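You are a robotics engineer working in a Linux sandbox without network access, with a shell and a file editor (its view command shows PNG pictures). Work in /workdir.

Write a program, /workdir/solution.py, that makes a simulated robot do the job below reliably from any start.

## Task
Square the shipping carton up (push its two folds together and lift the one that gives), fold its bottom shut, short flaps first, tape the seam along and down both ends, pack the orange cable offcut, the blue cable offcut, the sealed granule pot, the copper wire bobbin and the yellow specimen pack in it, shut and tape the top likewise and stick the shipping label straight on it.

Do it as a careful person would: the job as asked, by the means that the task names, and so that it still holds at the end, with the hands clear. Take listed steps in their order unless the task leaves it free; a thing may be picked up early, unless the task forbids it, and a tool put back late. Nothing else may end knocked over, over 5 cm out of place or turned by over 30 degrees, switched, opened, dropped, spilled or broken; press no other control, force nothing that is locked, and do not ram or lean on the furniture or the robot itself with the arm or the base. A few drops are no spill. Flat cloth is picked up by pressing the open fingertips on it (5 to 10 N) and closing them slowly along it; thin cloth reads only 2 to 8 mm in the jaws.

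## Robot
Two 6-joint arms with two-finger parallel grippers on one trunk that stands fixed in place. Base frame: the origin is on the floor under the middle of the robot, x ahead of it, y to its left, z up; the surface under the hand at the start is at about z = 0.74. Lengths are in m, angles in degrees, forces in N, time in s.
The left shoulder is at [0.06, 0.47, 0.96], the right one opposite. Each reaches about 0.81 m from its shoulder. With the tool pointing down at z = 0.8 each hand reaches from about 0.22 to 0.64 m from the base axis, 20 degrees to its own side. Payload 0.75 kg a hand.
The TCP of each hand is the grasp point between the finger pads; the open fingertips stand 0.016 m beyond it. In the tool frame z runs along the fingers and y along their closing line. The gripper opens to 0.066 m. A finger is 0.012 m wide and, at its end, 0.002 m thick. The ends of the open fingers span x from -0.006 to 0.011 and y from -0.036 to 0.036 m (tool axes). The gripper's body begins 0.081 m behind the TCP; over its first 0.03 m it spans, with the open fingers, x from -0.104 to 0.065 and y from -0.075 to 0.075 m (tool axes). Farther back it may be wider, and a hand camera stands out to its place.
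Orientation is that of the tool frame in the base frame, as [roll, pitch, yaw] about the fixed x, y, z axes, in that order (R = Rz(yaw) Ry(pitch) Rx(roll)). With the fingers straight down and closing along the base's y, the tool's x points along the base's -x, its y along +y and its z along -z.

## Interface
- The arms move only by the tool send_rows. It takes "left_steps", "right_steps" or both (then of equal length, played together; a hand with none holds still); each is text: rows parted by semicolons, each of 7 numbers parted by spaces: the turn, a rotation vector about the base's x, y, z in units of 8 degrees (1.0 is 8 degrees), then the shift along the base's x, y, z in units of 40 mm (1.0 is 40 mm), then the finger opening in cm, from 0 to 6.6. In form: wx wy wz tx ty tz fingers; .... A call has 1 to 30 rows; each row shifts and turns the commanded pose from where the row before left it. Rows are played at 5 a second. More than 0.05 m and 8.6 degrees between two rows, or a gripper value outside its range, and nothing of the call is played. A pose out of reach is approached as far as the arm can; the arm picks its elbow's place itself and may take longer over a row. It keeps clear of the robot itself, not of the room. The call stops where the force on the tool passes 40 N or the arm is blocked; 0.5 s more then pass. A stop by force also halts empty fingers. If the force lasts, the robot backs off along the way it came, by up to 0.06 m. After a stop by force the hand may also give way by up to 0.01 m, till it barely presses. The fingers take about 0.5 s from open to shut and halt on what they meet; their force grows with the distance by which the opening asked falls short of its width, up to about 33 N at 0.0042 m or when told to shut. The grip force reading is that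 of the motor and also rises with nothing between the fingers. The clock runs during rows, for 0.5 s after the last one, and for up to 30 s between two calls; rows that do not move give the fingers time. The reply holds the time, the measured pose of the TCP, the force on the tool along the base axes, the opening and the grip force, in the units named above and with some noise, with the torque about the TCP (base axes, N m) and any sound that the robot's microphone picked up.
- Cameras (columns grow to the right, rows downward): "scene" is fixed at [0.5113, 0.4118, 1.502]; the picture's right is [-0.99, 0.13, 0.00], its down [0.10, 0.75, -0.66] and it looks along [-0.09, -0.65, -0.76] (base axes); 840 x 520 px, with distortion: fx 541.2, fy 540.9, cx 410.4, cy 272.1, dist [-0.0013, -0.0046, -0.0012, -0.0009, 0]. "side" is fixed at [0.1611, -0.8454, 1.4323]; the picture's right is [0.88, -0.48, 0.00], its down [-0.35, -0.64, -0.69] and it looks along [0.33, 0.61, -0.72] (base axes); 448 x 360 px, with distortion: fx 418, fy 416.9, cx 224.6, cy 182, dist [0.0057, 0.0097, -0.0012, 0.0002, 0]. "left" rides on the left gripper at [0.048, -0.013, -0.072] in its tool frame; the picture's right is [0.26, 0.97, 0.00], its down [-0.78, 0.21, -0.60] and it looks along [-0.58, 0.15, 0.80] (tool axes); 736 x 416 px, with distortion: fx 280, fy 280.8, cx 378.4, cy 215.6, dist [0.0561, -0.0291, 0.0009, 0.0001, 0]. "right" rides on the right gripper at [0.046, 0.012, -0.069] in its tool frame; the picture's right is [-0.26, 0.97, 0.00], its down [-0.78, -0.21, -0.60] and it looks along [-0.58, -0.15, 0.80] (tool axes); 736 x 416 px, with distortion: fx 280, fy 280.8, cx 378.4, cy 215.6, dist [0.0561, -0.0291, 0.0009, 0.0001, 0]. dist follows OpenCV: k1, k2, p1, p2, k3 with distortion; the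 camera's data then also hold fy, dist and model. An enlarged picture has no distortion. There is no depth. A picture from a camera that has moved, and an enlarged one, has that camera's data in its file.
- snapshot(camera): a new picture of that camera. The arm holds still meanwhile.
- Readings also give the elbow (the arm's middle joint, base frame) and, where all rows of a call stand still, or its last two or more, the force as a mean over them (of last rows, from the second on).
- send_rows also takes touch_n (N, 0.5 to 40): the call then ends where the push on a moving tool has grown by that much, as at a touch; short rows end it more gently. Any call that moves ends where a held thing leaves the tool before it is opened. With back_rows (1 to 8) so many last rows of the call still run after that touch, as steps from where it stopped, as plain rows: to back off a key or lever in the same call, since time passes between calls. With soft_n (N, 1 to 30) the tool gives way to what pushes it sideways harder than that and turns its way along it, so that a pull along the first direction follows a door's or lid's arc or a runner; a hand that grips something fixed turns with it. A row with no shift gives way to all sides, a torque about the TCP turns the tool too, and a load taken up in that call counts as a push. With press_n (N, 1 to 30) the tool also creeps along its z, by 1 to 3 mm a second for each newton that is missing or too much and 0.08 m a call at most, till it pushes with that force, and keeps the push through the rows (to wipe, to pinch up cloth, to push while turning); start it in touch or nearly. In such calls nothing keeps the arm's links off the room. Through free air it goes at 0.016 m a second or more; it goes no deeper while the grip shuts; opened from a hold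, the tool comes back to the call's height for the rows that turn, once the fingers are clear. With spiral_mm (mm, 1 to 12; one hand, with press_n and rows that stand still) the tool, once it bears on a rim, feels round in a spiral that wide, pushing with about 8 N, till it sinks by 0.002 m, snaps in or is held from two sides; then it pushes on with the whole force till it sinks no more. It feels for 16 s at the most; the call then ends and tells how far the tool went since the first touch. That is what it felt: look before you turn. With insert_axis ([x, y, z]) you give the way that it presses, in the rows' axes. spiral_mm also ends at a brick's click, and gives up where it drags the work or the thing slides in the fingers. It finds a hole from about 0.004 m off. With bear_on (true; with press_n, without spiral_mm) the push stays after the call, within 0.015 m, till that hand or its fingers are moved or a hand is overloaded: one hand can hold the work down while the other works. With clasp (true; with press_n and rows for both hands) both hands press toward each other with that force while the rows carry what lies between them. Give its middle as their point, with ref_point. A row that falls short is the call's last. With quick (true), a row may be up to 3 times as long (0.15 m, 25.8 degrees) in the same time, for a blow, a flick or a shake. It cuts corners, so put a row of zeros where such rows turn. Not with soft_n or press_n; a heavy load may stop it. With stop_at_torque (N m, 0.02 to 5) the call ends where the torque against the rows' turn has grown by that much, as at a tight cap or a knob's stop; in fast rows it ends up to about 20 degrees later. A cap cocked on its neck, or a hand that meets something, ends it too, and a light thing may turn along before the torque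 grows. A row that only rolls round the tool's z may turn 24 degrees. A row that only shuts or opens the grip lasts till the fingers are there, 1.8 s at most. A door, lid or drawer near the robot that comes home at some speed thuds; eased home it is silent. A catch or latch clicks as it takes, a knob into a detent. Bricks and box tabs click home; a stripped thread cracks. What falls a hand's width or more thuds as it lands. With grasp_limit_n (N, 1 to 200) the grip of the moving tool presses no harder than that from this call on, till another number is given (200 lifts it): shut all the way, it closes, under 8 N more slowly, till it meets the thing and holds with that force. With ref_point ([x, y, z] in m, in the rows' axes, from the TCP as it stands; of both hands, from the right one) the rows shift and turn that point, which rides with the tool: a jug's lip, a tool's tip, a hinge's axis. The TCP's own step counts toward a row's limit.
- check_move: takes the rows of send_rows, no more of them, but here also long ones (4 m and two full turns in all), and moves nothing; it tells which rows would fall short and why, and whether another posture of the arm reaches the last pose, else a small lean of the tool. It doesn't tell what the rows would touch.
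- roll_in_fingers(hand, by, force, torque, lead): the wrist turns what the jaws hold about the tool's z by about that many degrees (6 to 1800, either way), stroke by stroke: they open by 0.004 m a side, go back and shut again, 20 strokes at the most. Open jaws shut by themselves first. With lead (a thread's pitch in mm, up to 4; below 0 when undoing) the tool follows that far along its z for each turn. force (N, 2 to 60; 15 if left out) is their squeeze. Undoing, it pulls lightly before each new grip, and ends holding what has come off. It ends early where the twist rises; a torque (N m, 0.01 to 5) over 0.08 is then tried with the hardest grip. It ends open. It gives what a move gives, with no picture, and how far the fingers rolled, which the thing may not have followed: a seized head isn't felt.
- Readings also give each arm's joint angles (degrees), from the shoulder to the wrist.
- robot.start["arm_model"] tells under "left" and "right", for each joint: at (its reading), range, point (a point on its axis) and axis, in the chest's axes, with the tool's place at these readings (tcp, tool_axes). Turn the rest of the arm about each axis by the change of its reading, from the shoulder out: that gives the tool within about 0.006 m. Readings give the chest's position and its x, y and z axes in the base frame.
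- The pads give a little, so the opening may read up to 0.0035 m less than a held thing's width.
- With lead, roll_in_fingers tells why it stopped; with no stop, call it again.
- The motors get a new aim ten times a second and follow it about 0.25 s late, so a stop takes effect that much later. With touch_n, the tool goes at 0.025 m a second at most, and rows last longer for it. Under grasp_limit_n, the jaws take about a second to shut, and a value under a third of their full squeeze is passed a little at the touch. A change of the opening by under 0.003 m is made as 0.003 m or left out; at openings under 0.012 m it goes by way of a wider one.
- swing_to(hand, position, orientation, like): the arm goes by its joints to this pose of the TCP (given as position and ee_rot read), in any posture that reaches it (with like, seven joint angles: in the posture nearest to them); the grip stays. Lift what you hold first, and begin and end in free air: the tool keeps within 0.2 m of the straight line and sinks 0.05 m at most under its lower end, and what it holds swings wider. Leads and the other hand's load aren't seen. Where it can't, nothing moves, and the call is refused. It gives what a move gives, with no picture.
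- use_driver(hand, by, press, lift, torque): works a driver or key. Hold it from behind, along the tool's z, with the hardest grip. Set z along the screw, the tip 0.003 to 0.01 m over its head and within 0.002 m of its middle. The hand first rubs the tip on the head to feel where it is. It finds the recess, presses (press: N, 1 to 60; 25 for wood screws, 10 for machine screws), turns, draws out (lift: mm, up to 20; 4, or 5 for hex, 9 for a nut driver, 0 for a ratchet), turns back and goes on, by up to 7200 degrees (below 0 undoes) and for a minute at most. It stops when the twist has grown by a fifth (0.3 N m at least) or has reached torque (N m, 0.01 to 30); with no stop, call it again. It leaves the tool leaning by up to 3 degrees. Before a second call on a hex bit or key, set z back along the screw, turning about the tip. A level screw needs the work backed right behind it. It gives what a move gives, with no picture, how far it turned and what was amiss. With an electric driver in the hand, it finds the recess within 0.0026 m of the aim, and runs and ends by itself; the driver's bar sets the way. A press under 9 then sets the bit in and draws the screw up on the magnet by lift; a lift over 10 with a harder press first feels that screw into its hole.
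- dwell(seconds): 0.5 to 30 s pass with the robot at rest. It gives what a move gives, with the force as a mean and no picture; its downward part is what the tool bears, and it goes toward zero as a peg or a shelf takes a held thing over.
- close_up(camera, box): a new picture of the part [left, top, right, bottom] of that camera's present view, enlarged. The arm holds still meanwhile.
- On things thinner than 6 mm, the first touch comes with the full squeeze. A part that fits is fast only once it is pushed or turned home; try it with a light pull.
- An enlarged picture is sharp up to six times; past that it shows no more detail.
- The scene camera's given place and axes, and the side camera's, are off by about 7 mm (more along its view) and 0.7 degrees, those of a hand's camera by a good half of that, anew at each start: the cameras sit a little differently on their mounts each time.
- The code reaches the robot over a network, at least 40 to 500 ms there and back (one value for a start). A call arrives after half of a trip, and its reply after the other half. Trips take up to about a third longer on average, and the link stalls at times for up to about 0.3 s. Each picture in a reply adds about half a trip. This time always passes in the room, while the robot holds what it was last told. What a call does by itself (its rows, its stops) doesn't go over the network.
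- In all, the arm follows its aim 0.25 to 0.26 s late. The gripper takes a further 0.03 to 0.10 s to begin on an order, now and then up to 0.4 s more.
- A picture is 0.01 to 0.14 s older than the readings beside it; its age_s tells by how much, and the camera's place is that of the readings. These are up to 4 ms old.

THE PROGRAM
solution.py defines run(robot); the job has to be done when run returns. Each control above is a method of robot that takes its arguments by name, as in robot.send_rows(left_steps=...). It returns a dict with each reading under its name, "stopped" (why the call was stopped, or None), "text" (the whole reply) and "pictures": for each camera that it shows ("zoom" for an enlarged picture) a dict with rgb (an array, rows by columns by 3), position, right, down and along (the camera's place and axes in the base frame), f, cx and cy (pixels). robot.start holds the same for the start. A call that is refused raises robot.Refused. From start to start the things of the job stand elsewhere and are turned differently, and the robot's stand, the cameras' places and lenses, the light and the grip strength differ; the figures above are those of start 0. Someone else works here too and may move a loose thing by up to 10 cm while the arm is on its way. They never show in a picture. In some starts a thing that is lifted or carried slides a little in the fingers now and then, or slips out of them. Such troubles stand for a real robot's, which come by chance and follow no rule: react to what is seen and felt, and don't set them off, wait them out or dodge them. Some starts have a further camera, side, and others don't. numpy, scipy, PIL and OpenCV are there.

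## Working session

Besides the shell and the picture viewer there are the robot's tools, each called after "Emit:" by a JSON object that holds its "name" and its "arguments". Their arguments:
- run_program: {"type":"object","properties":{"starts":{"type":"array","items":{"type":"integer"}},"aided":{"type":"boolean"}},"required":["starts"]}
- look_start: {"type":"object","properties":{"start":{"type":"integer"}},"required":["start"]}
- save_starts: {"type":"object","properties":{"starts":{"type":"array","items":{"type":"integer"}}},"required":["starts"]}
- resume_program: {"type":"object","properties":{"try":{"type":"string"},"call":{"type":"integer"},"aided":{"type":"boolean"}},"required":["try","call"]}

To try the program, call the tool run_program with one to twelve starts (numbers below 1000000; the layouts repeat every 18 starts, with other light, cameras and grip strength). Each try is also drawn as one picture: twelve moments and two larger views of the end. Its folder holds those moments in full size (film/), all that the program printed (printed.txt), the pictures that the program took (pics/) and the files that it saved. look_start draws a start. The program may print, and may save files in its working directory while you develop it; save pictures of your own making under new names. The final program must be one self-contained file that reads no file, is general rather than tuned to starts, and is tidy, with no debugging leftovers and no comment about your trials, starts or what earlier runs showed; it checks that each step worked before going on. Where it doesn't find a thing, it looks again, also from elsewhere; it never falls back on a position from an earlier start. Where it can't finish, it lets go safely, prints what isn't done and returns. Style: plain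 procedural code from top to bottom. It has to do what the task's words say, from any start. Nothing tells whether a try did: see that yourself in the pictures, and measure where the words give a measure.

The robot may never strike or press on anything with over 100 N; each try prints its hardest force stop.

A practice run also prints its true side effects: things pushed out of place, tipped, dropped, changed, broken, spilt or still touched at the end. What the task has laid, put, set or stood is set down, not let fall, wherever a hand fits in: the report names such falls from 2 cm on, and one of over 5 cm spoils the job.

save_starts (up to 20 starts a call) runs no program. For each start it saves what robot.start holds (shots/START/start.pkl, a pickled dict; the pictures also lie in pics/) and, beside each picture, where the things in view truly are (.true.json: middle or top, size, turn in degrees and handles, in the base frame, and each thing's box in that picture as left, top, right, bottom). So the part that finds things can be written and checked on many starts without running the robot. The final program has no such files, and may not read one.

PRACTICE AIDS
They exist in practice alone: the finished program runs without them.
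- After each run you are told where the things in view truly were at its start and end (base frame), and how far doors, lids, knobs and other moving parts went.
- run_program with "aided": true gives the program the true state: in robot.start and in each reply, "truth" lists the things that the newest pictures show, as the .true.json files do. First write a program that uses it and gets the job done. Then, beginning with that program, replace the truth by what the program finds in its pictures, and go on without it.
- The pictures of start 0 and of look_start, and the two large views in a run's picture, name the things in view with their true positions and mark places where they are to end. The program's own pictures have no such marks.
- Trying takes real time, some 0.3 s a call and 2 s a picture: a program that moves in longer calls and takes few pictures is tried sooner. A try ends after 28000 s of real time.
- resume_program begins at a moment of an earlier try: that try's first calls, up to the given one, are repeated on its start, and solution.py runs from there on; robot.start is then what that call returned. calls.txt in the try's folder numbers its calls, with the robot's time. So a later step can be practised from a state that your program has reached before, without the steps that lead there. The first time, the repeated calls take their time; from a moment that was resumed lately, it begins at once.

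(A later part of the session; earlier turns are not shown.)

```bash
cd /workdir; cat src/j_tape.py
```

```text
# ---------------------------------------------------------------- the tape gun

GUN_GRIP, GUN_TILT = 0.052, 25  # where on its handle it is taken, and at what tilt
GUN_SWINGS = (40, 26, 54, 68)  # how far it may swing down in the fingers when it is lifted; the weaker the grip, the farther
SWINGING_GRIP = 24  # the grip that lets it swing far enough for the arm to reach both end walls
FIRST_LEAN, LAST_LEAN = 61, -67  # of the gun on the two end walls


def gun_in_hand(x):
    """The gun's origin and axes in the tool frame, from how far it has swung and twisted, and slid along its three axes."""
    G = rot(Z, 180) @ rot(Y, x[0]) @ DOWN @ rot(Z, x[1])
    return A([0.002, 0, -0.009]) - G @ (A([GUN_GRIP - 0.004, 0, 0]) + x[2:5]), G


def note_gun(x):
    S["gun"] = A(x, float)
    origin, G = gun_in_hand(S["gun"])
    S["load"]["right"] = origin + np.concatenate([filled(part, 0.025) for part in (HANDLE, ROLL, NOSE)]) @ G.T


def roller_at(p, forward, lean):
    """The waypoint that puts the gun's roller at p, its nose leaning that far from straight down toward the way it goes."""
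    origin, G = gun_in_hand(S["gun"])
    nose, roll = forward * sin(lean) - Z * cos(lean), -forward * cos(lean) - Z * sin(lean)
    R = np.stack([nose, roll, np.cross(nose, roll)], 1) @ G.T
    return p - R @ (origin + G @ ROLLER), R


def gun_grip(place, tilt):
    return at_height(frame(*place)(X * GUN_GRIP), TABLE + 0.021), tool(place[2], tilt, 180)


def take_gun():
    for _ in range(4):
        was = S["at"][GUN]
        if not seek(GUN, [look_from("right", *vantage("right", S["clouds"][GUN], was[2], 70))]):
            search(GUN)
        p, R = gun_grip(S["at"][GUN], GUN_TILT)
        travel(right=(p - 0.05 * R[:, 2], R, 0.045))
        settle(right=(p - 0.05 * R[:, 2], R))
        if not touch("right", 0.05 * R[:, 2], 12):
            grip("right", 0, hold=6, grasp_limit_n=SWINGING_GRIP)
            move("right", shifted("right", Z * 0.1, tool(S["at"][GUN][2], 35, 180)), step=0.006, turn=1)
            move("right", shifted("right", Z * 0.08), step=0.012, hold=2)
            grip("right", 0, grasp_limit_n=200)
            if 0.015 < opening("right") < 0.027:
                del S["clouds"][GUN]
                return note_gun([GUN_SWINGS[0], 0, 0, 0, 0])
        let_go("right", 0.045)
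    raise Failed("the tape gun could not be taken")


def put_gun_back():
    """Nose first, so that it swings level in the fingers as it comes down."""
    place = S.setdefault("gun home", S["at"][GUN])
    p, R = gun_grip(place, np.clip(S["gun"][0] - 3, 20, 33))
    travel(right=(p + Z * 0.1, R))
    move("right", (p + Z * 0.002,), step=0.006, hold=2)
    let_go("right", 0.045)
    note(GUN, place)


def see_gun():
    """Hold the gun over the seam and measure, looking along the seam, how it hangs in the fingers."""
    centre, az, e, _ = carton_axes()
    travel(right=roller_at(at_height(centre, carton_top() + 0.1) + e * 0.03, -e, 0))

    def shape(x):
        (p, R), (origin, G) = pose("right"), gun_in_hand(x)
        return [("tape", [p + (origin + part @ G.T) @ R.T for part in (ROLL, BAND)])]

    whole = pose("right")[0] + S["load"]["right"] @ pose("right")[1].T
    for turn, slope in ((0, 15), (15, 30), (-15, 25)):
        view = look_from("left", *vantage("left", whole, az + turn, slope))
        fits = [fit([view], shape, (swing, 0, 0, 0, 0), (8, 0.7, 0.006, 0.002, 0.004), (30, 20, 12, 8, 5, 3)) for swing in GUN_SWINGS]
        x, _, agree = max(fits, key=lambda tried: tried[2][0, 0])
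        if agree[0, 0] > max(14, 0.25 * agree[0, 1]):
            return note_gun(x)
    raise Failed("the tape gun was not seen in the hand")


def tape_seam():
    """Run the tape up the far end, along the seam and down the near end, while the left hand holds the flaps and the carton."""
    centre, az, e, n = carton_axes()
    top, wall = at_height(centre, carton_top()), HALF_LENGTH + ROLLER_RADIUS

    def roller(along, up, lean, press=0):
        """A waypoint for the roller; press is in newtons, downward."""
        p = top + e * along + Z * up
        return roller_at(p - press * give("right", p) * (1.3 * Z + 0.3 * n), -e, lean)

    def roll(*points, step=0.004):
        move("right", *(roller(*point) for point in points), step=step, turn=3, hold=1)

    def holding(along, press):
        return top + e * along - Z * (0.002 + press * give("left", top + e * along))

    def hold_down(R, gap):
        travel(left=tip_at(top + Z * 0.075, R, gap))
        move("left", tip_at(holding(0, 15), R), step=0.006, hold=1)

    def stick_to_wall(side, up, lean):
        """Push the roller on an end wall until the tape is heard to unroll, and a little more; gives where it is then aimed."""
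        S["heard"] = ""
        for depth in np.arange(0.008, 0.025, 0.004):
            roll((side * (wall - depth), up, lean), step=0.003)
            if "rip" in S["heard"]:
                break
        return side * (wall - depth - 0.005)

    travel(right=roller(wall + 0.02, -0.04, FIRST_LEAN))
    settle(right=roller(wall + 0.02, -0.04, FIRST_LEAN))
    hold_down(tool(az, 48), OPEN)
    at = stick_to_wall(1, -0.04, FIRST_LEAN)
    roll((at, -0.046, FIRST_LEAN), (at, 0.02, FIRST_LEAN), step=0.003)
    move("left", tip_at(holding(-0.07, 11), tool(az, 48)), step=0.008)
    roll((wall, 0.04, 50), (0.104, 0.035, 0), step=0.008)
    settle(right=roller(0.104, 0.035, 0))
    roll((0.104, ROLLER_RADIUS, 0, 14))
    roll((0.04, ROLLER_RADIUS, 0, 14))
    move("left", shifted("left", Z * 0.07), shifted("left", Z * 0.1 + n * 0.16))
    roll((-0.04, ROLLER_RADIUS, 0, 14), (-0.118, ROLLER_RADIUS, -5, 14))
    roll((-0.125, 0.03, -10), (-wall - 0.014, 0.015, LAST_LEAN), step=0.008)
    hold_down(tool(-90, 48), 0)
    roll((-wall - 0.014, -0.018, LAST_LEAN))
    at = stick_to_wall(-1, -0.018, LAST_LEAN)
    roll((at, -0.055, LAST_LEAN), step=0.003)
    roll((-wall - 0.03, -0.045, -50), (-wall - 0.04, 0.08, -25), step=0.008)
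    move("left", shifted("left", Z * 0.07), shifted("left", Z * 0.1 + n * 0.16))
    note_carton(np.r_[S["box"][:4], 90, 90, 90, 90])


def shows_tape(hand, *lines):
    """Look from a hand's end of the carton whether tape, which is of a stronger colour than the card beside it, lies all along these lines."""
    _, az, _, n = carton_axes()
    view, shares = look_from(hand, *vantage(hand, np.concatenate(lines), az + 180 * (hand == "right"), 35)), []
    for line in lines:
        pixels = project(view, line + np.multiply.outer((0, 0.05, -0.05), n)[:, None])
        middle, *beside = sample(np.float32(view["strength"]), pixels)
        shares.append(np.mean((middle > np.median(beside) + 0.15) | ~in_sight(view, pixels)[0]))
    return min(shares) > 0.9


def is_taped():
    centre, _, e, _ = carton_axes()
    top = at_height(centre, carton_top() - 0.004)
    return all(shows_tape(hand, np.linspace(top, top + out * 0.112, 12), top + out * HALF_LENGTH - np.outer(np.linspace(0.014, 0.034, 5), Z))
               for hand, out in (("left", -e), ("right", e)))


def is_taped_below():
    centre, _, e, _ = carton_axes()
    return any(shows_tape(hand, centre + out * HALF_LENGTH + np.outer(TABLE + np.linspace(0.018, 0.034, 5), Z)) for hand, out in (("left", -e), ("right", e)))


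def tape_up():
    for _ in range(3):
        slide_to(work_place(), 0.04)
        take_gun()
        see_gun()
        tape_seam()
        put_gun_back()
        see_carton(loose=20)
        if is_taped():
            return
    raise Failed("the tape does not lie all along the seam and down both ends")
```

```bash
cd /workdir; cat src/a_motion.py src/b_vision.py
```

```text
import re
from itertools import islice, product

import cv2
import numpy as np
from scipy.spatial import cKDTree
from scipy.spatial.transform import Rotation

A = np.array
X, Y, Z = np.eye(3)
DOWN = np.diag([-1.0, 1.0, -1.0])
TABLE = 0.74
HANDS = ("left", "right")
SHOULDER = {"left": A([0.06, 0.47, 0.96]), "right": A([0.06, -0.47, 0.96])}
UPPER_ARM, UPPER_ARM_OFFSET, FOREARM, WRIST = 0.3058, 11.22, 0.300, 0.1997
FOLDED, STRETCH = 0.16, 0.598
FRICTION_BAND = A([0.22, 0.82, 0.48, 0.26, 0.28, 0.26])
TIP = 0.016
OPEN = 0.066

S = {}  # the robot, its last reply, the commanded poses and openings, and what is known of the scene


class Failed(Exception):
    """A step could not be done."""


# ---------------------------------------------------------------- geometry

def unit(v):
    return A(v, float) / np.linalg.norm(v)


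def rot(axis, deg):
    return Rotation.from_rotvec(unit(axis) * np.radians(deg)).as_matrix()


def turned(degs):
    return Rotation.from_rotvec(np.radians(degs)).as_matrix()


def heading(deg):
    return rot(Z, deg)[:, 0]


def azimuth(v):
    return np.degrees(np.arctan2(v[1], v[0]))


def wrap(deg, period=360):
    return (deg + period / 2) % period - period / 2


def sin(deg):
    return np.sin(np.radians(deg))


def cos(deg):
    return np.cos(np.radians(deg))


def at_height(p, z):
    return A([p[0], p[1], z])


def turn_between(R1, R2):
    return np.degrees(Rotation.from_matrix(R2 @ R1.T).as_rotvec())


def tool(az, tilt=0, roll=0):
    """Fingers down, swung by tilt toward the azimuth az, then rolled about themselves."""
    return rot(Z, az) @ rot(Y, -tilt) @ DOWN @ rot(Z, roll)


def tip_at(p, R, gap=None):
    """The waypoint that puts the middle of the fingertips at p."""
    return A(p, float) - TIP * R[:, 2], R, gap


def joints_for(hand, p, R):
    """The six joint angles for a TCP pose, and the distance from shoulder to wrist."""
    d = A(p) - WRIST * R[:, 2] - SHOULDER[hand]
    span = np.linalg.norm(d)
    s = min(span, UPPER_ARM + FOREARM - 1e-6)
    rise = np.degrees(np.arctan2(d[2], np.hypot(d[0], d[1])))
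    up = rise + np.degrees(np.arccos(np.clip((UPPER_ARM ** 2 + s * s - FOREARM ** 2) / (2 * UPPER_ARM * s), -1, 1)))
    pitch = -np.degrees(np.arctan2(s * sin(rise) - UPPER_ARM * sin(up), s * cos(rise) - UPPER_ARM * cos(up)))
    q1, q2 = azimuth(d), 90 - up - UPPER_ARM_OFFSET
    wrist = (rot(Z, q1) @ rot(Y, pitch)).T @ R @ tool(0, 90).T
    return A([q1, q2, pitch - q2 + 90, *Rotation.from_matrix(wrist).as_euler("XYX", degrees=True)]), span


def pose_for(hand, q):
    """The TCP pose at six joint angles."""
    fore = rot(Z, q[0]) @ rot(Y, q[1] + q[2] - 90)
    R = fore @ Rotation.from_euler("XYX", q[3:], degrees=True).as_matrix() @ tool(0, 90)
    upper = rot(Z, q[0]) @ rot(Y, q[1] + UPPER_ARM_OFFSET) @ Z
    return SHOULDER[hand] + UPPER_ARM * upper + FOREARM * fore[:, 0] + WRIST * R[:, 2], R


def leeway(hand, p, R):
    """How far a pose lies within the arm's range; a degree of a joint counts as 2 mm."""
    q, span = joints_for(hand, p, R)
    return min(STRETCH - span, span - FOLDED, min(70 - q[1], 172 - abs(q[3]), q[4] - 4, 126 - q[4], 172 - abs(q[5])) / 500)


def reaches(hand, p, R):
    return leeway(hand, p, R) > 0.015


# ---------------------------------------------------------------- motion

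def bent(hand, p, R, joints, shift):
    """A TCP pose after each joint has turned on a little and the arm's foot has shifted."""
    q = joints_for(hand, p, R)[0]
    (p0, R0), (p1, R1) = pose_for(hand, q), pose_for(hand, q + joints)
    return p + p1 - p0 + shift, R1 @ R0.T @ R


def reading(hand):
    reply = S["reply"]
    return A(reply[hand + "_position"]), Rotation.from_euler("xyz", reply[hand + "_ee_rot"], degrees=True).as_matrix()


def pose(hand):
    """The true TCP pose: the reading, put right by the arm's calibration."""
    return bent(hand, *reading(hand), S["error"][hand][:6], S["error"][hand][6:9])


def fingertips(hand):
    p, R = pose(hand)
    return p + TIP * R[:, 2]


def opening(hand):
    return S["reply"][hand + "_finger_gap"]


def shifted(hand, d, R=None, gap=None):
    """The waypoint that lies d from the pose aimed at."""
    return S["aim"][hand][0] + A(d, float), R, gap


def lead(hand, before, p, R, slack):
    """The command that brings the tool to (p, R): friction keeps each joint behind its command, so it is led by that much."""
    q = joints_for(hand, p, R)[0]
    band = FRICTION_BAND * [1, np.linalg.norm((p - WRIST * R[:, 2] - SHOULDER[hand])[:2]) / 0.35, 1, 1, 1, 1]
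    slack = np.clip(slack + 8 * wrap(q - joints_for(hand, *before)[0]), -band, band)
    return bent(hand, p, R, slack - S["error"][hand][:6], -S["error"][hand][6:9]), slack


def restart(hand):
    """After a stop the robot takes the measured pose for its command."""
    S["aim"][hand], S["command"][hand], S["slack"][hand], S["bias"][hand] = pose(hand), reading(hand), np.zeros(6), (np.zeros(3), np.eye(3))


def rebase(hand):
    """In free air the tool is where it reads: go on from there. Half of a shift is put down to drift of the command."""
    S["aim"][hand] = pose(hand)
    (p, R), (q, Q) = lead(hand, pose(hand), *pose(hand), S["slack"][hand])[0], S["command"][hand]
    S["command"][hand], S["bias"][hand] = ((p + q) / 2, Q), ((q - p) / 2, R.T @ Q)


def straighten(hand):
    """Turn the command on by as much as the tool's orientation stays behind its aim."""
    shift, turn = S["bias"][hand]
    S["bias"][hand] = shift, turn @ pose(hand)[1].T @ S["aim"][hand][1]


def unstretched(hand, p, R):
    """A command that leaves the elbow bent, since a straight one may go over to the wrong side."""
    d = p - WRIST * R[:, 2] - SHOULDER[hand]
    return p - unit(d) * max(0, np.linalg.norm(d) - STRETCH - 0.003), R


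def in_steps(ways, step, turn, hold):
    """Cut waypoints (position, orientation, opening; None keeps one) into steps of one row each."""
    steps = {h: [(*S["aim"][h], S["gap"][h])] for h in ways}
    for i in range(max(map(len, ways.values()))):
        legs = {}
        for h, way in ways.items():
            now, point = steps[h][-1], [*way[min(i, len(way) - 1)], None, None]
            p, R, gap = [now[k] if point[k] is None else point[k] for k in range(3)]
            legs[h] = now, A(p) - now[0], turn_between(now[1], R), gap
        n = max(1, *(int(np.ceil(max(np.linalg.norm(d) / step, np.linalg.norm(w) / turn) - 1e-6)) for _, d, w, _ in legs.values()))
        for h, (now, d, w, gap) in legs.items():
            steps[h] += [(now[0] + d * k / n, turned(w * k / n) @ now[1], gap) for k in range(1, n + 1)]
    return {h: way[1:] + way[-1:] * hold for h, way in steps.items()}


def rows_for(hand, steps):
    """The rows for these steps, and the aim, command, slack and opening after each."""
    aim, command, slack = S["aim"][hand], S["command"][hand], S["slack"][hand]
    rows, states = [], []
    for p, R, gap in steps:
        led, slack = lead(hand, aim, p, R, slack)
        wanted = unstretched(hand, led[0] + S["bias"][hand][0], led[1] @ S["bias"][hand][1])
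        d, w = wanted[0] - command[0], turn_between(command[1], wanted[1])
        d, w = d / max(1, np.linalg.norm(d) / 0.049), w / max(1, np.linalg.norm(w) / 8.5)
        aim, command = (p, R), (command[0] + d, turned(w) @ command[1])
        rows.append(A([*(w / 8), *(d / 0.04), min(6.6, gap * 100)]))
        states.append((aim, command, slack, gap))
    return rows, states


def go(step=0.04, turn=8, hold=0, left=None, right=None, **options):
    """Play waypoints for one hand or both. Gives None, or why the move ended early."""
    steps = in_steps({h: way for h, way in zip(HANDS, (left, right)) if way}, step, turn, hold)
    for first in range(0, len(next(iter(steps.values()))), 30):
        plan = {h: rows_for(h, steps[h][first:first + 30]) for h in steps}
        text = {h + "_steps": ";".join(" ".join("%.5f" % v for v in row) for row in plan[h][0]) for h in plan}
        reply = S["reply"] = S["robot"].send_rows(**text, **options)
        S["heard"] += " ".join(re.findall(r"heard: (.*)", reply["text"]))
        short = re.search(r"(left|right) hand out of reach[^\n]*", reply["text"])
        why = reply["stopped"] or (short and short.group(0))
        row = why and re.search(r"row (\d+)", why)
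        for h, (rows, states) in plan.items():
            last = min(int(row.group(1)), len(rows)) - 1 if row else -1
            S["aim"][h], S["command"][h], S["slack"][h], S["gap"][h] = states[last]
            if why and "row's line" in why:
                way = rows[last][3:6] / max(1e-9, np.linalg.norm(rows[last][3:6]))
                for key, now in (("aim", pose(h)[0]), ("command", reading(h)[0]), ("bias", 0)):
                    p, R = S[key][h]
                    S[key][h] = p + way * ((now - p) @ way), R
            elif reply["stopped"] or (short and short.group(1) == h):
                restart(h)
        if why:
            return why
    return None


def move(hand, *way, **options):
    return go(**{hand: list(way)}, **options)


def grip(hand, gap, hold=3, **options):
    return move(hand, (None, None, gap), hold=hold, **options)


def wait(seconds):
    S["reply"] = S["robot"].dwell(seconds=seconds)


def touch(hand, d, force=8):
    """Move by d until the fingers meet something; true if they did. The joints' friction is taken up first, lest it pass for a touch."""
    end = shifted(hand, d)
    return bool(move(hand, shifted(hand, unit(d) * 0.006), step=0.003) or move(hand, end, step=0.004, touch_n=force))


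def settle(within=0.003, **goals):
    """In free air, bring one hand or both exactly to a waypoint."""
    for _ in range(3):
        for h in goals:
            rebase(h)
        off = {h: [goal] for h, goal in goals.items() if np.linalg.norm(goal[0] - pose(h)[0]) > within
               or (len(goal) > 1 and np.linalg.norm(turn_between(pose(h)[1], goal[1])) > 1.5)}
        if not off or go(step=0.01, turn=3, **off):
            return


def arc(hand, start, p, R, gap=None):
    """Waypoints through free air: the wrist joints turn evenly while the TCP goes in a straight line."""
    q0, q1 = joints_for(hand, *start[:2])[0], joints_for(hand, p, R)[0]
    way = []
    for k in np.linspace(0, 1, int(max(np.abs(q1 - q0).max() / 8, np.linalg.norm(p - start[0]) / 0.04)) + 2)[1:]:
        by_joints, facing = pose_for(hand, q0 + (q1 - q0) * k)
        straight = start[0] + (A(p) - start[0]) * k
        way.append((straight if leeway(hand, straight, facing) > -0.008 and joints_for(hand, straight, facing)[1] < STRETCH else by_joints, facing, gap))
    return way


def begin(robot):
    S.update({key: {} for key in ("aim", "command", "slack", "bias", "gap", "error", "grey", "fingers", "eye", "at", "clouds", "load")})
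    S.update(robot=robot, reply=robot.start, heard="", packed=[])
    for hand in HANDS:
        S["error"][hand], S["gap"][hand] = np.zeros(15), opening(hand)
        restart(hand)


# ---------------------------------------------------------------- pictures

# hue from, hue to, strength from, strength to, least brightness; all against the grey of the table
COLOURS = {"card": (42, 95, 0.14, 0.55, 0.25), "yellow": (76, 100, 0.42, 9, 0.2), "tape": (48, 75, 0.5, 9, 0.2),
           "orange": (20, 48, 0.36, 9, 0.3), "copper": (25, 55, 0.4, 9, 0.1), "red": (-12, 17, 0.25, 9, 0.2),
           "blue": (200, 260, 0.25, 9, 0.15)}
DARK = 0.36
MARGIN = 8
PLATFORM_FRONT, PLATFORM_TOP = 0.17, 0.833


def view_of(camera, picture):
    """A picture without its distortion, with the camera's data and, for a hand's camera, that hand's reading."""
    K = A([[picture["f"], 0, picture["cx"]], [0, picture.get("fy", picture["f"]), picture["cy"]], [0, 0, 1]])
    size = picture["rgb"].shape[1::-1]
    maps = cv2.initUndistortRectifyMap(K, A(picture.get("dist", np.zeros(5)), float), None, K, size, cv2.CV_32FC1)
    rgb = cv2.remap(np.ascontiguousarray(picture["rgb"], np.float32), *maps, cv2.INTER_LINEAR, borderMode=cv2.BORDER_REPLICATE)
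    view = dict(camera=camera, K=K, size=A(size), given=(A(picture["position"]), A([picture[k] for k in ("right", "down", "along")]).T),
                read=reading(camera) if camera in HANDS else None)
    rgb = cv2.GaussianBlur(rgb, (0, 0), 0.7)
    if camera not in S["grey"]:
        S["grey"][camera] = table_grey(view, rgb)
    view["rgb"] = rgb / S["grey"][camera]
    red, green, blue = np.log(view["rgb"] + 0.04).transpose(2, 0, 1)
    view.update(hue=np.degrees(np.arctan2(green - blue, red - green)), strength=np.hypot(red - green, green - blue),
                bright=view["rgb"].max(2), white=np.minimum(green, blue) / 0.3, dull=-np.minimum(green, blue) / 0.3)
    view["open"] = camera in HANDS and opening(camera) > OPEN - 0.004
    return view


def table_grey(view, rgb):
    spots = np.mgrid[0.25:0.62:0.004, -0.7:0.3:0.004, TABLE:TABLE + 1].reshape(3, -1).T
    colours = sample(rgb, project(view, spots)[None])[0]
    steps = np.abs(np.diff(np.log(colours + 5), axis=1))
    return np.median(colours[(steps.max(1) < 0.17) & (colours[:, 1] > 65)], 0).astype(np.float32)


def look(camera):
    return view_of(camera, S["robot"].snapshot(camera=camera)["pictures"][camera])


def placed(view, error=None):
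    """The true place and axes of the camera that took a picture."""
    if not view["read"]:
        return view["given"]
    error = S["error"][view["camera"]] if error is None else error
    if view.get("known", (None,))[0] != error.tobytes():
        (p, R), (place, axes) = view["read"], view["given"]
        q, Q = bent(view["camera"], p, R, error[:6], error[6:9])
        view["known"] = error.tobytes(), (q + Q @ R.T @ (place - p + axes @ error[9:12]), Q @ R.T @ axes @ turned(error[12:]))
    return view["known"][1]


def project(view, points, error=None):
    place, axes = placed(view, error)
    d = (A(points) - place) @ axes
    return d[..., :2] / np.maximum(d[..., 2:], 0.01) * np.diag(view["K"])[:2] + view["K"][:2, 2]


def on_level(view, pixels, z):
    """Where the rays through these pixels meet the height z."""
    place, axes = placed(view)
    flat = (A(pixels, float) - view["K"][:2, 2]) / np.diag(view["K"])[:2]
    rays = flat @ axes[:, :2].T + axes[:, 2]
    return place + rays * (z - place[2]) / np.minimum(rays[..., 2:], -0.02)


def sample(image, pixels):
    return cv2.remap(image, np.float32(np.clip(pixels, -9, 9999)), None, cv2.INTER_LINEAR, borderValue=0)


def in_frame(view, pixels):
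    return ((pixels > MARGIN) & (pixels < view["size"] - MARGIN)).all(-1)


def in_sight(view, pixels):
    """Which of these pixels lie in the picture and are not hidden by the hand's own fingers or the robot's platform."""
    fingers = S["fingers"][view["camera"]] if view["open"] and view["camera"] in S["fingers"] else np.float32(view["bright"] < DARK)
    return in_frame(view, pixels) & (sample(fingers, pixels) < 0.5) & (on_level(view, pixels, PLATFORM_TOP)[..., 0] > PLATFORM_FRONT + 0.008)


def ramp(value, at, width):
    return np.clip((value - at) / width + 0.5, 0, 1)


def likeness(view, colour):
    """How much each pixel looks like a colour, from 0 to 1."""
    if colour not in view:
        first, last, weak, strong, dim = COLOURS[colour]
        off = np.abs(wrap(view["hue"] - (first + last) / 2))
        view[colour] = np.float32(ramp(-off, (first - last) / 2, 8) * ramp(view["strength"], weak, 0.6 * weak)
                                  * ramp(-view["strength"], -strong, 0.15) * ramp(view["bright"], dim, 0.1))
    return view[colour]


# ---------------------------------------------------------------- fitting shapes to outlines

def outline(view, corners, sizes, clear):
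    """Points on the outline of a union of convex parts, each as two corners, a share between them and an outward normal."""
    ends = np.cumsum([0, *sizes])
    hulls = [a + cv2.convexHull(np.float32(corners[a:b]), returnPoints=False)[:, 0] for a, b in zip(ends, ends[1:])]
    cover = np.zeros(view["size"][::-1], np.float32)
    for hull in hulls:
        cv2.fillConvexPoly(cover, np.int32(np.round(corners[hull] * 16)), 1, shift=4)
    i, j = np.concatenate(hulls), np.concatenate([np.roll(hull, -1) for hull in hulls])
    length = np.linalg.norm(corners[j] - corners[i], axis=1)
    count = np.clip(np.round(length / 6), 1, 400).astype(int) * (length > 1)
    i, j, t = np.repeat(i, count), np.repeat(j, count), np.concatenate([(np.arange(n) + 0.5) / max(n, 1) for n in count])[:, None]
    points, normals = corners[i] * (1 - t) + corners[j] * t, (corners[j] - corners[i]) @ [[0, -1], [1, 0]] / np.repeat(length, count)[:, None]
    beyond = sample(cover, points[None] + normals[None] * np.linspace(2, clear, 4)[:, None, None]) if len(i) else np.zeros((1, 0))
    keep = in_frame(view, points) & (beyond.max(0) < 0.5)
    return i[keep], j[keep], t[keep], points[keep], normals[keep]


def match(view, corners, sizes, colour, width):
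    """Seek the edge of a colour across the outline, up to width pixels off. Dark pixels may be fingers and tell nothing."""
    i, j, t, points, normals = outline(view, corners, sizes, max(2.5, width / 2))
    steps = np.arange(-width - 2, width + 2.01, 0.5)
    pixels = points[:, None] + normals[:, None] * steps[:, None]
    if not len(i):
        return i, j, t, points, normals, 0
    like, lit = sample(likeness(view, colour), pixels), in_sight(view, pixels)
    if colour in COLOURS:
        lit &= (sample(view["bright"], pixels) > DARK) | (like > 0.5)
    drop = (like[:, :-8] - like[:, 8:]) * lit[:, 8:] * lit[:, :-8]
    offsets = steps[4:-4]
    best = np.argmax(np.minimum(drop, 1 + drop / 10) * (1 - 0.35 * (offsets / width) ** 2), 1)
    peak = drop[np.arange(len(i)), best]
    weights = np.maximum(drop - 0.4 * peak[:, None], 0) * (np.abs(np.arange(len(offsets)) - best[:, None]) <= 6)
    found = peak > 0.5
    edges = points + normals * (weights @ offsets / (weights.sum(1) + 1e-9))[:, None]
    seen = found | (lit[:, len(steps) // 2 - 5] & lit[:, len(steps) // 2 + 5])
    return i[found], j[found], t[found], edges[found], normals[found], seen.sum()


def fit(views, shape, guess, spread, widths=(20, 12, 6, 3), errors=None, more=None):
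    """Fit the parameters of a shape, a list of (colour, convex parts), to its outlines in the views.

    Gives the parameters, how far each may still be off, and for each view how many outline points agree and how many were seen."""
    guess, spread = A(guess, float), A(spread, float)
    x = guess.copy()

    def drawn(x):
        bodies = [(colour, np.concatenate(parts), [len(part) for part in parts]) for colour, parts in shape(x)]
        return [(view, project(view, points, errors and errors(x)[view["camera"]]), sizes, colour)
                for view in views for colour, points, sizes in bodies]

    def misses(x):
        return [((c[i] * (1 - t) + c[j] * t - edges) * normals).sum(1) for (_, c, _, _), (i, j, t, edges, normals, _) in zip(drawn(x), matches)]

    def misfit(x):
        return np.concatenate([*misses(x), more(x) if more else []])

    for width in widths:
        matches = [match(*body, width) for body in drawn(x)]
        r = misfit(x)
        J = np.stack([(misfit(x + step) - r) / 0.01 for step in np.diag(spread) * 0.01], 1)
        move_by, held = np.zeros(len(x)), len(r) - (len(more(x)) if more else 0)
        for scale in np.geomspace(width / 2, max(1, width / 6), 6):
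            weights = np.r_[0.1 / (1 + ((r + J @ move_by)[:held] / scale) ** 2) ** 2 / max(1, width / 4), np.ones(len(r) - held)]
            H = J.T @ (J * weights[:, None]) + np.eye(len(x))
            move_by = -np.linalg.solve(H, J.T @ (weights * r) + (x - guess) / spread)
        x = x + move_by * spread
    agree = A([((np.abs(miss) < 2).sum(), m[5]) for miss, m in zip(misses(x), matches)]).reshape(len(views), -1, 2).sum(1)
    return x, np.sqrt(np.diag(np.linalg.inv(H))) * spread, agree


def frame(x, y, az, z=TABLE):
    """A function that takes points from a thing's own axes to the base frame."""
    R = rot(Z, az)
    return lambda points: A(points, float) @ R.T + [x, y, z]


def block(x, y, z):
    return A([(a, b, c) for a in x for b in y for c in z], float)


def drum(radius, z, centre=(0, 0), corners=16):
    return A([(centre[0] + radius * cos(a), centre[1] + radius * sin(a), h) for a in np.arange(corners) * 360 / corners for h in z])
```

```bash
cd /workdir; cat src/c_things.py src/d_room.py src/e_survey.py
```

```text
# ---------------------------------------------------------------- calibration

ERROR_SPREAD = A([0.5, 0.5, 0.5, 2, 2, 2, 0.004, 0.004, 0.004, 0.002, 0.002, 0.006, 0.35, 0.35, 0.35])
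FINGER_CORNERS = A([[0.0075, -0.033, 0.017], [0.0075, 0.033, 0.017]])


def flat_shape(x):
    place = frame(*x[:3])
    panels = ((-0.2025, -0.0375, 0.1325, 0.0075, 0.0135), (-0.0325, 0.2025, 0.1365, 0.0135, 0.0135), (0.0375, 0.2025, 0.132, 0.003, 0.008),
              (-0.2025, 0.0325, 0.1345, 0.002, 0.002), (-0.2055, 0.2055, 0.049, 0.005, 0.012))
    return [("card", [place([(a, -t, za), (a, t, za), (b, t, zb), (b, -t, zb)]) for a, b, t, za, zb in panels])]


def finger_corners(views):
    """Where the corners of the open fingertips lie in a hand's pictures; they are what stays dark in all of them."""
    bright, (p, R) = np.max([view["bright"] for view in views], 0), views[0]["read"]
    found = []
    for corner in FINGER_CORNERS:
        at, beyond = project(views[0], p + A([corner, corner + A([1, -20 * corner[1], 1]) / 1000]) @ R.T, np.zeros(15))
        left, top = np.int32(at) - 50
        patch = bright[top:top + 100, left:left + 100]
        _, labels, stats, _ = cv2.connectedComponentsWithStats(np.uint8(patch < np.percentile(patch, [5, 70]).mean()))
        pixels = np.argwhere(labels == 1 + np.argmax(stats[1:, 4]))[:, ::-1] + [left, top]
        found.append(pixels[np.argmax(pixels @ (beyond - at))])
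    return A(found)


def finger_mask(views):
    """The pixels that a hand's open fingers hide."""
    dark = np.uint8(np.sort([view["bright"] for view in views], 0)[-2] < 0.5)
    return np.float32(cv2.dilate(cv2.morphologyEx(dark, cv2.MORPH_OPEN, np.ones((3, 3))), np.ones((9, 9))))


def calibrate(views, flat):
    """Find the errors of both arms and cameras, and the flat carton's pose, from pictures of it."""
    first = {h: next(view for view in views if view["camera"] == h) for h in HANDS}
    corners = {h: finger_corners([view for view in views if view["camera"] == h]) for h in HANDS}

    def errors(x):
        return {"left": x[3:18], "right": x[18:]}

    def corner_misses(x):
        on_hand = {h: np.r_[np.zeros(9), errors(x)[h][9:]] for h in HANDS}
        return np.ravel([project(first[h], first[h]["read"][0] + FINGER_CORNERS @ first[h]["read"][1].T, on_hand[h]) - corners[h] for h in HANDS]) / 2

    x, sd, agree = fit(views, flat_shape, np.r_[flat, np.zeros(30)], np.r_[0.05, 0.05, 10, ERROR_SPREAD, ERROR_SPREAD],
                      (45, 35, 25, 18, 12, 8, 5, 3), errors, corner_misses)
    return x[:3], errors(x), agree


# ---------------------------------------------------------------- finding things

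ORANGE, BLUE, POT, BOBBIN, PACK = "orange cable offcut", "blue cable offcut", "sealed granule pot", "copper wire bobbin", "yellow specimen pack"
# colour, length, width, height
ITEMS = {ORANGE: ("orange", 0.15, 0.028, 0.028), BLUE: ("blue", 0.15, 0.024, 0.024), POT: ("red", 0.044, 0.044, 0.04),
         BOBBIN: ("copper", 0.048, 0.048, 0.036), PACK: ("yellow", 0.084, 0.042, 0.028)}
TAGS = {BOBBIN: (0.0305, 0.0127), PACK: (0.07, 0.027)}  # the white tags on their tops
LABEL = (0.114, 0.076, TABLE + 0.075)
FEEDER = block((-0.026, 0.084), (-0.059, 0.059), (0, 0.075))
# the tape gun's own axes: from the middle of its handle, x toward the nose, y toward the roll, z along the roll's axis
GUN = "tape gun"
GUN_HEIGHT = TABLE + 0.029
HANDLE = block((-0.058, 0.07), (-0.0105, 0.0105), (-0.013, 0.013))
HUB = drum(0.0365, (0.027,), (0.13, 0.0265))
ROLL = drum(0.0535, (-0.025, 0.025), (0.13, 0.0265))
NOSE = block((0.17, 0.25), (-0.05, 0.02), (-0.029, 0.029))
ROLLER, ROLLER_RADIUS = A([0.234, -0.0335, 0]), 0.012
BAND = np.concatenate([drum(ROLLER_RADIUS, (-0.025, 0.025), ROLLER[:2]), block((0.183,), (0.03,), (-0.025, 0.025))])  # the tape from the roll to the roller


def plan_grid(x, y, z, cell):
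    return np.mgrid[x[0]:x[1]:cell, y[0]:y[1]:cell, z:z + 1][..., 0].transpose(1, 2, 0)


def spread_out(views, grid, image):
    """The median over the views of an image of each, laid on the points of a grid; NaN where none sees it."""
    layers = []
    for view in views:
        pixels, (place, axes) = project(view, grid), placed(view)
        seen = in_sight(view, pixels) & ((grid - place) @ axes[:, 2] > 0.04) & (place[2] - grid[..., 2] > 0.4 * np.linalg.norm(grid - place, axis=2))
        layers.append(np.ma.masked_array(sample(np.float32(image(view)), pixels), ~seen))
    return np.float32(np.ma.median(np.ma.stack(layers), 0).filled(np.nan))


def votes_for(views, colour, grid):
    """For each point of a grid: 1 where the views show the colour, -1 where they show another, 0 where none can tell."""
    return np.nan_to_num(2 * spread_out(views, grid, lambda view: likeness(view, colour)) - 1)


def best_place(votes, grid, pattern, azimuths):
    """Where a pattern of weighted rectangles (x from, x to, y from, y to, weight; later ones cover earlier ones) gathers most votes."""
    cell, best = grid[1, 0, 0] - grid[0, 0, 0], (-9,)
    half = int(np.abs(A(pattern)[:, :4]).max() * 1.42 / cell) + 1
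    offsets = np.mgrid[-half:half + 1, -half:half + 1].transpose(1, 2, 0) * cell
    for az in azimuths:
        x, y = (offsets @ rot(Z, az)[:2, :2]).transpose(2, 0, 1)
        owner = np.max([(k + 1) * ((x >= a) & (x <= b) & (y >= c) & (y <= d)) for k, (a, b, c, d, _) in enumerate(pattern)], 0)
        kernel = (np.r_[0, A(pattern)[:, 4]] / np.maximum(1, np.bincount(owner.ravel(), minlength=len(pattern) + 1)))[owner]
        scores = cv2.filter2D(votes, -1, np.float32(kernel), borderType=cv2.BORDER_CONSTANT)
        at = np.unravel_index(np.argmax(scores), scores.shape)
        best = max(best, (scores[at], *grid[at][:2], az))
    return A(best[1:]), best[0]


def patch(length, width, rim):
    return [(-length / 2 - rim, length / 2 + rim, -width / 2 - rim, width / 2 + rim, -0.3), (-length / 2, length / 2, -width / 2, width / 2, 0.7)]


def refine(views, shape, rough, least=12, share=0.5):
    """Fit a shape's place on the table from a rough one; None unless most of its outline agrees."""
    x, _, agree = fit(views, shape, rough, (0.015, 0.015, 10), (14, 8, 5, 3))
    return x if agree[:, 0].sum() >= max(least, share * agree[:, 1].sum()) else None


def find_flat(views):
    grid = plan_grid((0.1, 0.68), (-0.7, 0.2), TABLE + 0.008, 0.006)
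    rough, score = best_place(votes_for(views, "card", grid), grid, patch(0.41, 0.27, 0.03), range(-135, -44, 3))
    return rough if score > 0.3 else None


def item_corners(name):
    _, length, width, height = ITEMS[name]
    if "cable" in name:
        return drum(width / 2, (-length / 2, length / 2))[:, ::-1] + Z * height / 2
    return drum(width / 2, (0, height)) if length == width else block((-length / 2, length / 2), (-width / 2, width / 2), (0, height))


def item_shape(name):
    colour, _, _, height = ITEMS[name]
    parts = [(colour, drum(0.022, (0.03, 0.04)) if name == POT else item_corners(name))] * (name != BOBBIN)
    if name in TAGS:
        parts.append(("white", block(*A(TAGS[name])[:, None] * [-0.5, 0.5], (height,))))
    return lambda x: [(colour, [frame(*x)(corners)]) for colour, corners in parts]


def find_item(views, name, x_range, y_range):
    """An item's x, y and azimuth, or None."""
    colour, length, width, height = ITEMS[name]
    grid = plan_grid(x_range, y_range, TABLE + height * (0.5 if "cable" in name else 1), 0.003)
    if name in TAGS:
        votes, (length, width) = tag_votes(views, name, grid), TAGS[name]
    else:
        votes = cv2.morphologyEx(votes_for(views, colour, grid), cv2.MORPH_CLOSE, np.ones((9, 9) if name == POT else (1, 1)))
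    if "label" in S["at"]:
        votes[(np.abs((grid - at_height(S["at"]["label"], 0)) @ rot(Z, S["at"]["label"][2]) - X * 0.015)[..., :2] < (0.075, 0.062)).all(2)] = -1
    for _ in range(10):
        rough, score = best_place(votes, grid, patch(length, width, 0.012), range(-90, 90, 180 if name == POT else 6))
        place = refine(views, item_shape(name), rough, least=8, share=0.7 if name == BOBBIN else 0.55) if score > 0.15 else None
        if place is not None:
            return place
        votes[np.linalg.norm(grid[..., :2] - rough[:2], axis=2) < 0.025] = -1
    return None


def tag_votes(views, name, grid):
    """Votes for white, where the item's own colour lies near and no other item's right beside it."""
    votes = np.nan_to_num(np.clip(spread_out(views, grid, lambda view: 2 * above_table(view) - 1), -1, 1), nan=-0.5)
    own = np.max([votes_for([view], ITEMS[name][0], grid) for view in views], 0)
    other = np.max([votes_for(views, colour, grid) for colour in {"red", "yellow", "card"} - {ITEMS[name][0], name == PACK and "card"}], 0)
    return np.where((cv2.dilate(own, np.ones((25, 25))) > 0.3) & (cv2.dilate(other, np.ones((7, 7))) < 0.3), votes, np.float32(-1))


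def above_table(view):
    """How much whiter than the table each pixel is."""
    return view["white"] - np.median(view["white"][(view["bright"] > 0.55) & (view["strength"] < 0.08)])


def label_shape(x):
    length, width, height = LABEL
    return [("white", [frame(*x, height)(block((-length / 2, length / 2), (-width / 2, width / 2), (0,)))]),
            ("dull", [frame(*x)(FEEDER)])]


def find_label(views):
    """The middle of the label on its feeder, and the azimuth from its free end to its far end."""
    grid = plan_grid((0.3, 0.75), (-0.25, 0.35), LABEL[2], 0.003)
    votes = np.nan_to_num(np.clip(spread_out(views, grid, lambda view: view["white"] + 0.5), -1, 1))
    rough, score = best_place(votes, grid, [(-0.024, 0.082, -0.057, 0.057, -0.5), (-0.055, 0.057, -0.038, 0.038, 0.5)], range(-45, 46, 3))
    return refine(views, label_shape, rough) if score > 0.3 else None


def gun_shape(x):
    place = frame(*x, GUN_HEIGHT)
    return [("red", [place(HANDLE)]), ("red", [place(HUB)])]


def find_gun(views):
    grid = plan_grid((0.15, 0.8), (-0.9, -0.3), TABLE + 0.048, 0.004)
    pattern = [(-0.07, 0.08, -0.03, 0.03, -0.2), (-0.058, 0.07, -0.011, 0.011, 0.4), (0.1, 0.16, -0.004, 0.056, 0.4)]
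    rough, score = best_place(votes_for(views, "red", grid), grid, pattern, range(-60, 61, 3))
    return refine(views, gun_shape, rough) if score > 0.3 else None


def filled(corners, cell=0.012):
    """Points all over an upright convex thing, from its corners."""
    hull = np.float32(corners[cv2.convexHull(np.float32(corners[:, :2]), returnPoints=False)[:, 0], :2])
    low, high = corners.min(0), corners.max(0)
    rim = np.concatenate([np.linspace(a, b, int(np.linalg.norm(b - a) / cell) + 1, endpoint=False) for a, b in zip(hull, np.roll(hull, -1, 0))])
    inner = [p for p in plan_grid((low[0], high[0]), (low[1], high[1]), 0, cell).reshape(-1, 3)[:, :2] if cv2.pointPolygonTest(hull, tuple(p), False) > 0]
    sides = [np.c_[rim, np.full(len(rim), z)] for z in np.linspace(high[2], low[2], int((high[2] - low[2]) / cell) + 1, endpoint=False)]
    return np.concatenate([*sides, np.c_[np.reshape(inner, (-1, 2)), np.full(len(inner), high[2])]])


def find_table(views):
    """The x of the table's near edge, the y of its left edge, and the leaflet's foot (x, y, azimuth) or None."""
    grid = plan_grid((0.15, 0.72), (-0.8, 0.62), TABLE, 0.004)
    level = spread_out(views, grid, above_table)
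    warm = spread_out(views, grid, lambda view: np.log((view["rgb"][..., 0] + 0.04) / (view["rgb"][..., 1] + 0.04)))
    bare = (np.abs(level) < 0.7) & (np.abs(warm - np.nanmedian(warm[40:90])) < 0.03)
    rows, columns = bare[:, 25:260].mean(1), bare[40:].mean(0)
    near = grid[max(k for k in range(45) if k < 5 or rows[k - 3:k].max() < 0.15), 0, 0]
    left = grid[0, min(k for k in range(250, len(columns)) if k > len(columns) - 4 or columns[k:k + 3].max() < 0.15), 1]
    paper = np.float32(np.where(bare, -1, np.nan_to_num(warm) > 0.025))
    leaflet, score = best_place(paper[75:, 25:240], grid[75:, 25:240], [(-0.025, 0, -0.2, 0.2, -0.5), (0.001, 0.05, -0.2, 0.2, 0.5)], range(-21, 22, 3))
    return near, left, leaflet if score > 0.55 else None


# ---------------------------------------------------------------- room to move

# the boxes that hold the gripper's rail, its cameras and the wrist, in the tool frame
BODY = A([[(-0.028, -0.075, -0.125), (0.028, 0.075, -0.07)], [(-0.104, -0.035, -0.14), (0.065, 0.035, -0.078)],
          [(-0.05, -0.05, -0.26), (0.05, 0.05, -0.12)]])
BODY_CORNERS = np.concatenate([block(*box.T) for box in BODY])
PLATFORM = block((0.14, PLATFORM_FRONT), (-0.6, 0.6), (TABLE, PLATFORM_TOP))
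REST = {"left": (A([0.27, 0.3, 1.08]), tool(0), OPEN), "right": (A([0.27, -0.55, 1.08]), tool(0), OPEN)}


def obstacles(*without):
    """Points on all known things but the named ones."""
    return np.concatenate([cloud for name, cloud in S["clouds"].items() if name not in without])


def apart(points, cloud):
    return cKDTree(cloud).query(points)[0].min()


def room(p, R, gap, cloud):
    """How far the hand at this pose is from a cloud of points, and its body from the table."""
    q = (cloud[np.abs(cloud - p + 0.1 * R[:, 2]).max(1) < 0.22] - p) @ R
    back = np.clip((TIP - q[:, 2]) / 0.075, 0, 1)
    fingers = np.max([np.abs(q[:, 0] - 0.002) - 0.009 - 0.006 * back, np.abs(q[:, 1]) - gap / 2 - 0.003 - 0.033 * back, np.abs(q[:, 2] + 0.03) - 0.046], 0)
    body = np.maximum(BODY[:, :1] - q, q - BODY[:, 1:]).max(2)
    return min(fingers.min(initial=0.1), body.min(initial=0.1), p[2] + (BODY_CORNERS @ R[2]).min() - TABLE)


def margin(poses, cloud):
    """The least leeway and room of some (hand, waypoint) pairs."""
    return min(min(leeway(h, p, R), room(p, R, gap, cloud) + 0.005) for h, (p, R, gap) in poses)


def raised(hand, p, R, z):
    """The point above p at height z, drawn toward the shoulder until the arm reaches it."""
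    p = at_height(p, max(z, p[2]))
    for _ in range(12):
        p = p + at_height(SHOULDER[hand] - p, 0) * 0.03 * (joints_for(hand, p, R)[1] > STRETCH - 0.012)
    return p, R


def route(hand, p, R, gap=None):
    """Waypoints to a pose that keep the hand and its load clear of all known things, with no more of a detour than need be."""
    ends, cloud, load = [S["aim"][hand], (A(p), R)], obstacles(), S["load"].get(hand)
    tree = load is not None and cKDTree(cloud)

    def clear(q, Q):
        return min(room(q, Q, S["gap"][hand] if gap is None else gap, cloud), tree.query(q + load @ Q.T)[0].min() if tree else 1)

    def spare(q, Q, _):
        """Near its ends a way may pass as closely as they lie."""
        return clear(q, Q) - min(0.025, *(close + 0.2 * np.linalg.norm(np.r_[q - e, turn_between(Q, E) / 500]) for (e, E), close in zip(ends, at_ends)))

    at_ends, best = [clear(*end) - 0.003 for end in ends], (-9, None)
    for rise, back in [(None, 0), *product((0, 0.04, 0.08, 0.13, 0.19, 0.26), (0, 0.07))]:
        backed = [(e - back * E[:, 2] * reaches(hand, e - back * E[:, 2], E), E) for e, E in ends]
        stops = ends if rise is None else [ends[0], backed[0], *(raised(hand, *end, max(e[2] for e, _ in ends) + rise) for end in backed), backed[1], ends[1]]
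        way = [point for a, b in zip(stops, stops[1:]) if a[1] is not b[1] or b is ends[1] or np.any(a[0] != b[0]) for point in arc(hand, a, *b, gap)]
        worst = min(min(spare(*point), leeway(hand, *point[:2]) + 0.009) for point in way)
        if worst >= 0:
            return way
        best = max(best, (worst - len(way) / 20000, way), key=lambda tried: tried[0])
    return best[1]


def travel(left=None, right=None, **options):
    """Take one hand or both through free air to a waypoint. Gives None, or why they did not get there."""
    goals = {h: point for h, point in zip(HANDS, (left, right)) if point}
    for _ in range(2):
        why = go(**{h: route(h, *point) for h, point in goals.items()}, **options)
        if not why or "out of reach" not in why:
            break
    if not why:
        for h in goals:
            rebase(h)
    return why


def vantage(hand, points, az=None, slope=55):
    """A free waypoint from which the hand's camera has these points in sight, looking about toward az and down by slope."""
    points = points[::len(points) // 60 + 1]
    target, eye, cloud, ways = (points.min(0) + points.max(0)) / 2, S["eye"][hand], obstacles(), []
    az = azimuth(target - SHOULDER[hand]) if az is None else az
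    for turn, steeper, aside in product(range(-45, 46, 15), (-20, -10, 0, 10, 20), (2, 10, 18)):
        R, sight = tool(az + turn, 54 - slope - steeper + aside), heading(az + turn) * cos(slope + steeper) - Z * sin(slope + steeper)
        for distance in (0.22, 0.28, 0.34, 0.4, 0.46, 0.52, 0.58):
            view = dict(eye, given=(target - distance * sight, R @ eye["given"][1]))
            pixels = project(view, points)[None]
            worth = 2 * in_frame(view, pixels).mean() + in_sight(view, pixels).mean() - abs(turn) / 300 - abs(steeper) / 200 - 0.6 * distance
            ways.append((worth, view["given"][0] - R @ eye["given"][0], R))
    for _, p, R in sorted(ways, key=lambda way: -way[0]):
        if p[0] > 0.2 and p[2] > 0.86 and reaches(hand, p, R) and room(p, R, OPEN, cloud) > 0.03:
            return p, R, OPEN
    return REST[hand]


def around(place, size):
    """Points on the table around a place."""
    return plan_grid(place[0] + A([-size, size]), place[1] + A([-size, size]), TABLE + 0.02, size / 3).reshape(-1, 3)


def look_from(hand, p, R, gap=OPEN):
    travel(**{hand: (A(p), R, gap)})
    return look(hand)


# ---------------------------------------------------------------- the survey

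LOOKOUTS = {
    "right": [((0.25, -0.33, 1.12), (0, 0, 0)), ((0.4, -0.25, 1), (-60, 40, 180)), ((0.3, -0.15, 1), (75, 40, 90)),
              ((0.4, -0.2, 1), (150, 30, -90)), ((0.3, -0.45, 1), (60, 50, 180)), ((0.36, -0.6, 1.1), (0, 0, 0))],
    "left": [((0.4, 0.24, 1.08), (0, 0, 0)), ((0.4, 0.05, 1), (-120, 20, -90)), ((0.4, 0.2, 1), (-135, 50, 0)),
             ((0.35, 0.1, 1), (-30, 50, 180)), ((0.25, 0.05, 1.1), (15, 20, 180)), ((0.25, 0.15, 1.1), (0, 0, 0))]}
FLAT = block((-0.2055, 0.2055), (-0.1365, 0.1365), (0, 0.013))


def note(name, place):
    """Keep a thing's place, and the points that it fills."""
    if name == GUN:
        parts = [part + Z * (GUN_HEIGHT - TABLE) for part in (HANDLE, ROLL, NOSE)]
    elif name == "leaflet":
        parts = [block((k, k + 0.001), (-0.21, 0.21), (k * 1.43, k * 1.43 + 0.001)) for k in np.arange(0, 0.19, 0.01)]
    else:
        parts = [item_corners(name)] if name in ITEMS else [FLAT] if name == "flat" else [FEEDER, block((-0.057, -0.026), (-0.04, 0.04), (0.07, 0.075))]
    S["at"][name] = A(place)
    S["clouds"][name] = np.concatenate([filled(frame(*place)(part)) for part in parts])


def seek(name, views, near=None):
    """Find a thing in these views, within 0.14 m of a place if one is given, and note where it is."""
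    if name in ITEMS:
        ranges = [(v - 0.2, v + 0.2) for v in near[:2]] if near is not None else ((S["edge"] - 0.05, 0.74), (-0.45, S["side"] + 0.05))
        place = find_item(views, name, *ranges)
    else:
        place = {GUN: find_gun, "label": find_label}[name](views)
    if place is not None:
        note(name, place)
    return place is not None


def search(name):
    """Look for a thing from one place after another until it is found."""
    spots = [("right", (0.4, -0.6)), ("right", (0.5, -0.45)), ("right", (0.45, -0.75))] if name == GUN else [
        ("left", (0.42, 0.12)), ("left", (0.42, 0.35)), ("left", (0.58, 0.05)), ("left", (0.58, 0.28)), ("right", (0.42, -0.1)), ("right", (0.42, -0.4))]
    for slope, (hand, spot) in product((65, 50), spots):
        travel(**{h: REST[h] for h in HANDS if h != hand})
        if seek(name, [look_from(hand, *vantage(hand, around(spot, 0.15), slope=slope))]):
            return
    raise Failed("the %s was not found" % name)


def survey():
    """Calibrate both arms on the flat carton, and find all things."""
    S["clouds"]["platform"] = filled(PLATFORM, 0.02)
    for lift in (0, 0.02, 0.04):
        views = []
        travel(**REST)
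        for hand, lookouts in LOOKOUTS.items():
            views += [look_from(hand, p + Z * lift, tool(*angles)) for p, angles in lookouts]
            travel(**{hand: REST[hand]})
        rough = find_flat(views)
        if rough is not None:
            flat, errors, agree = calibrate(views, rough)
            if all(sum(good > max(30, 0.75 * seen) for good, seen in half) >= 3 for half in np.split(agree, 2)):
                break
    else:
        raise Failed("the flat carton was not found")
    S["error"] = errors
    by_hand = {h: [view for view in views if view["camera"] == h] for h in HANDS}
    for h in HANDS:
        rebase(h)
        view = by_hand[h][0]
        (p, R), (place, axes) = view["read"], view["given"]
        S["eye"][h] = dict(camera=h, K=view["K"], size=view["size"], open=True, read=None, given=((place - p) @ R, R.T @ axes))
        S["fingers"][h] = finger_mask(by_hand[h])
    note("flat", flat)
    S["edge"], S["side"], leaflet = find_table(views)
    if leaflet is not None:
        note("leaflet", leaflet)
    for name in [name for name in (GUN, "label", *ITEMS) if not seek(name, by_hand["right"][::5] if name == GUN else by_hand["left"])]:
        search(name)
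```

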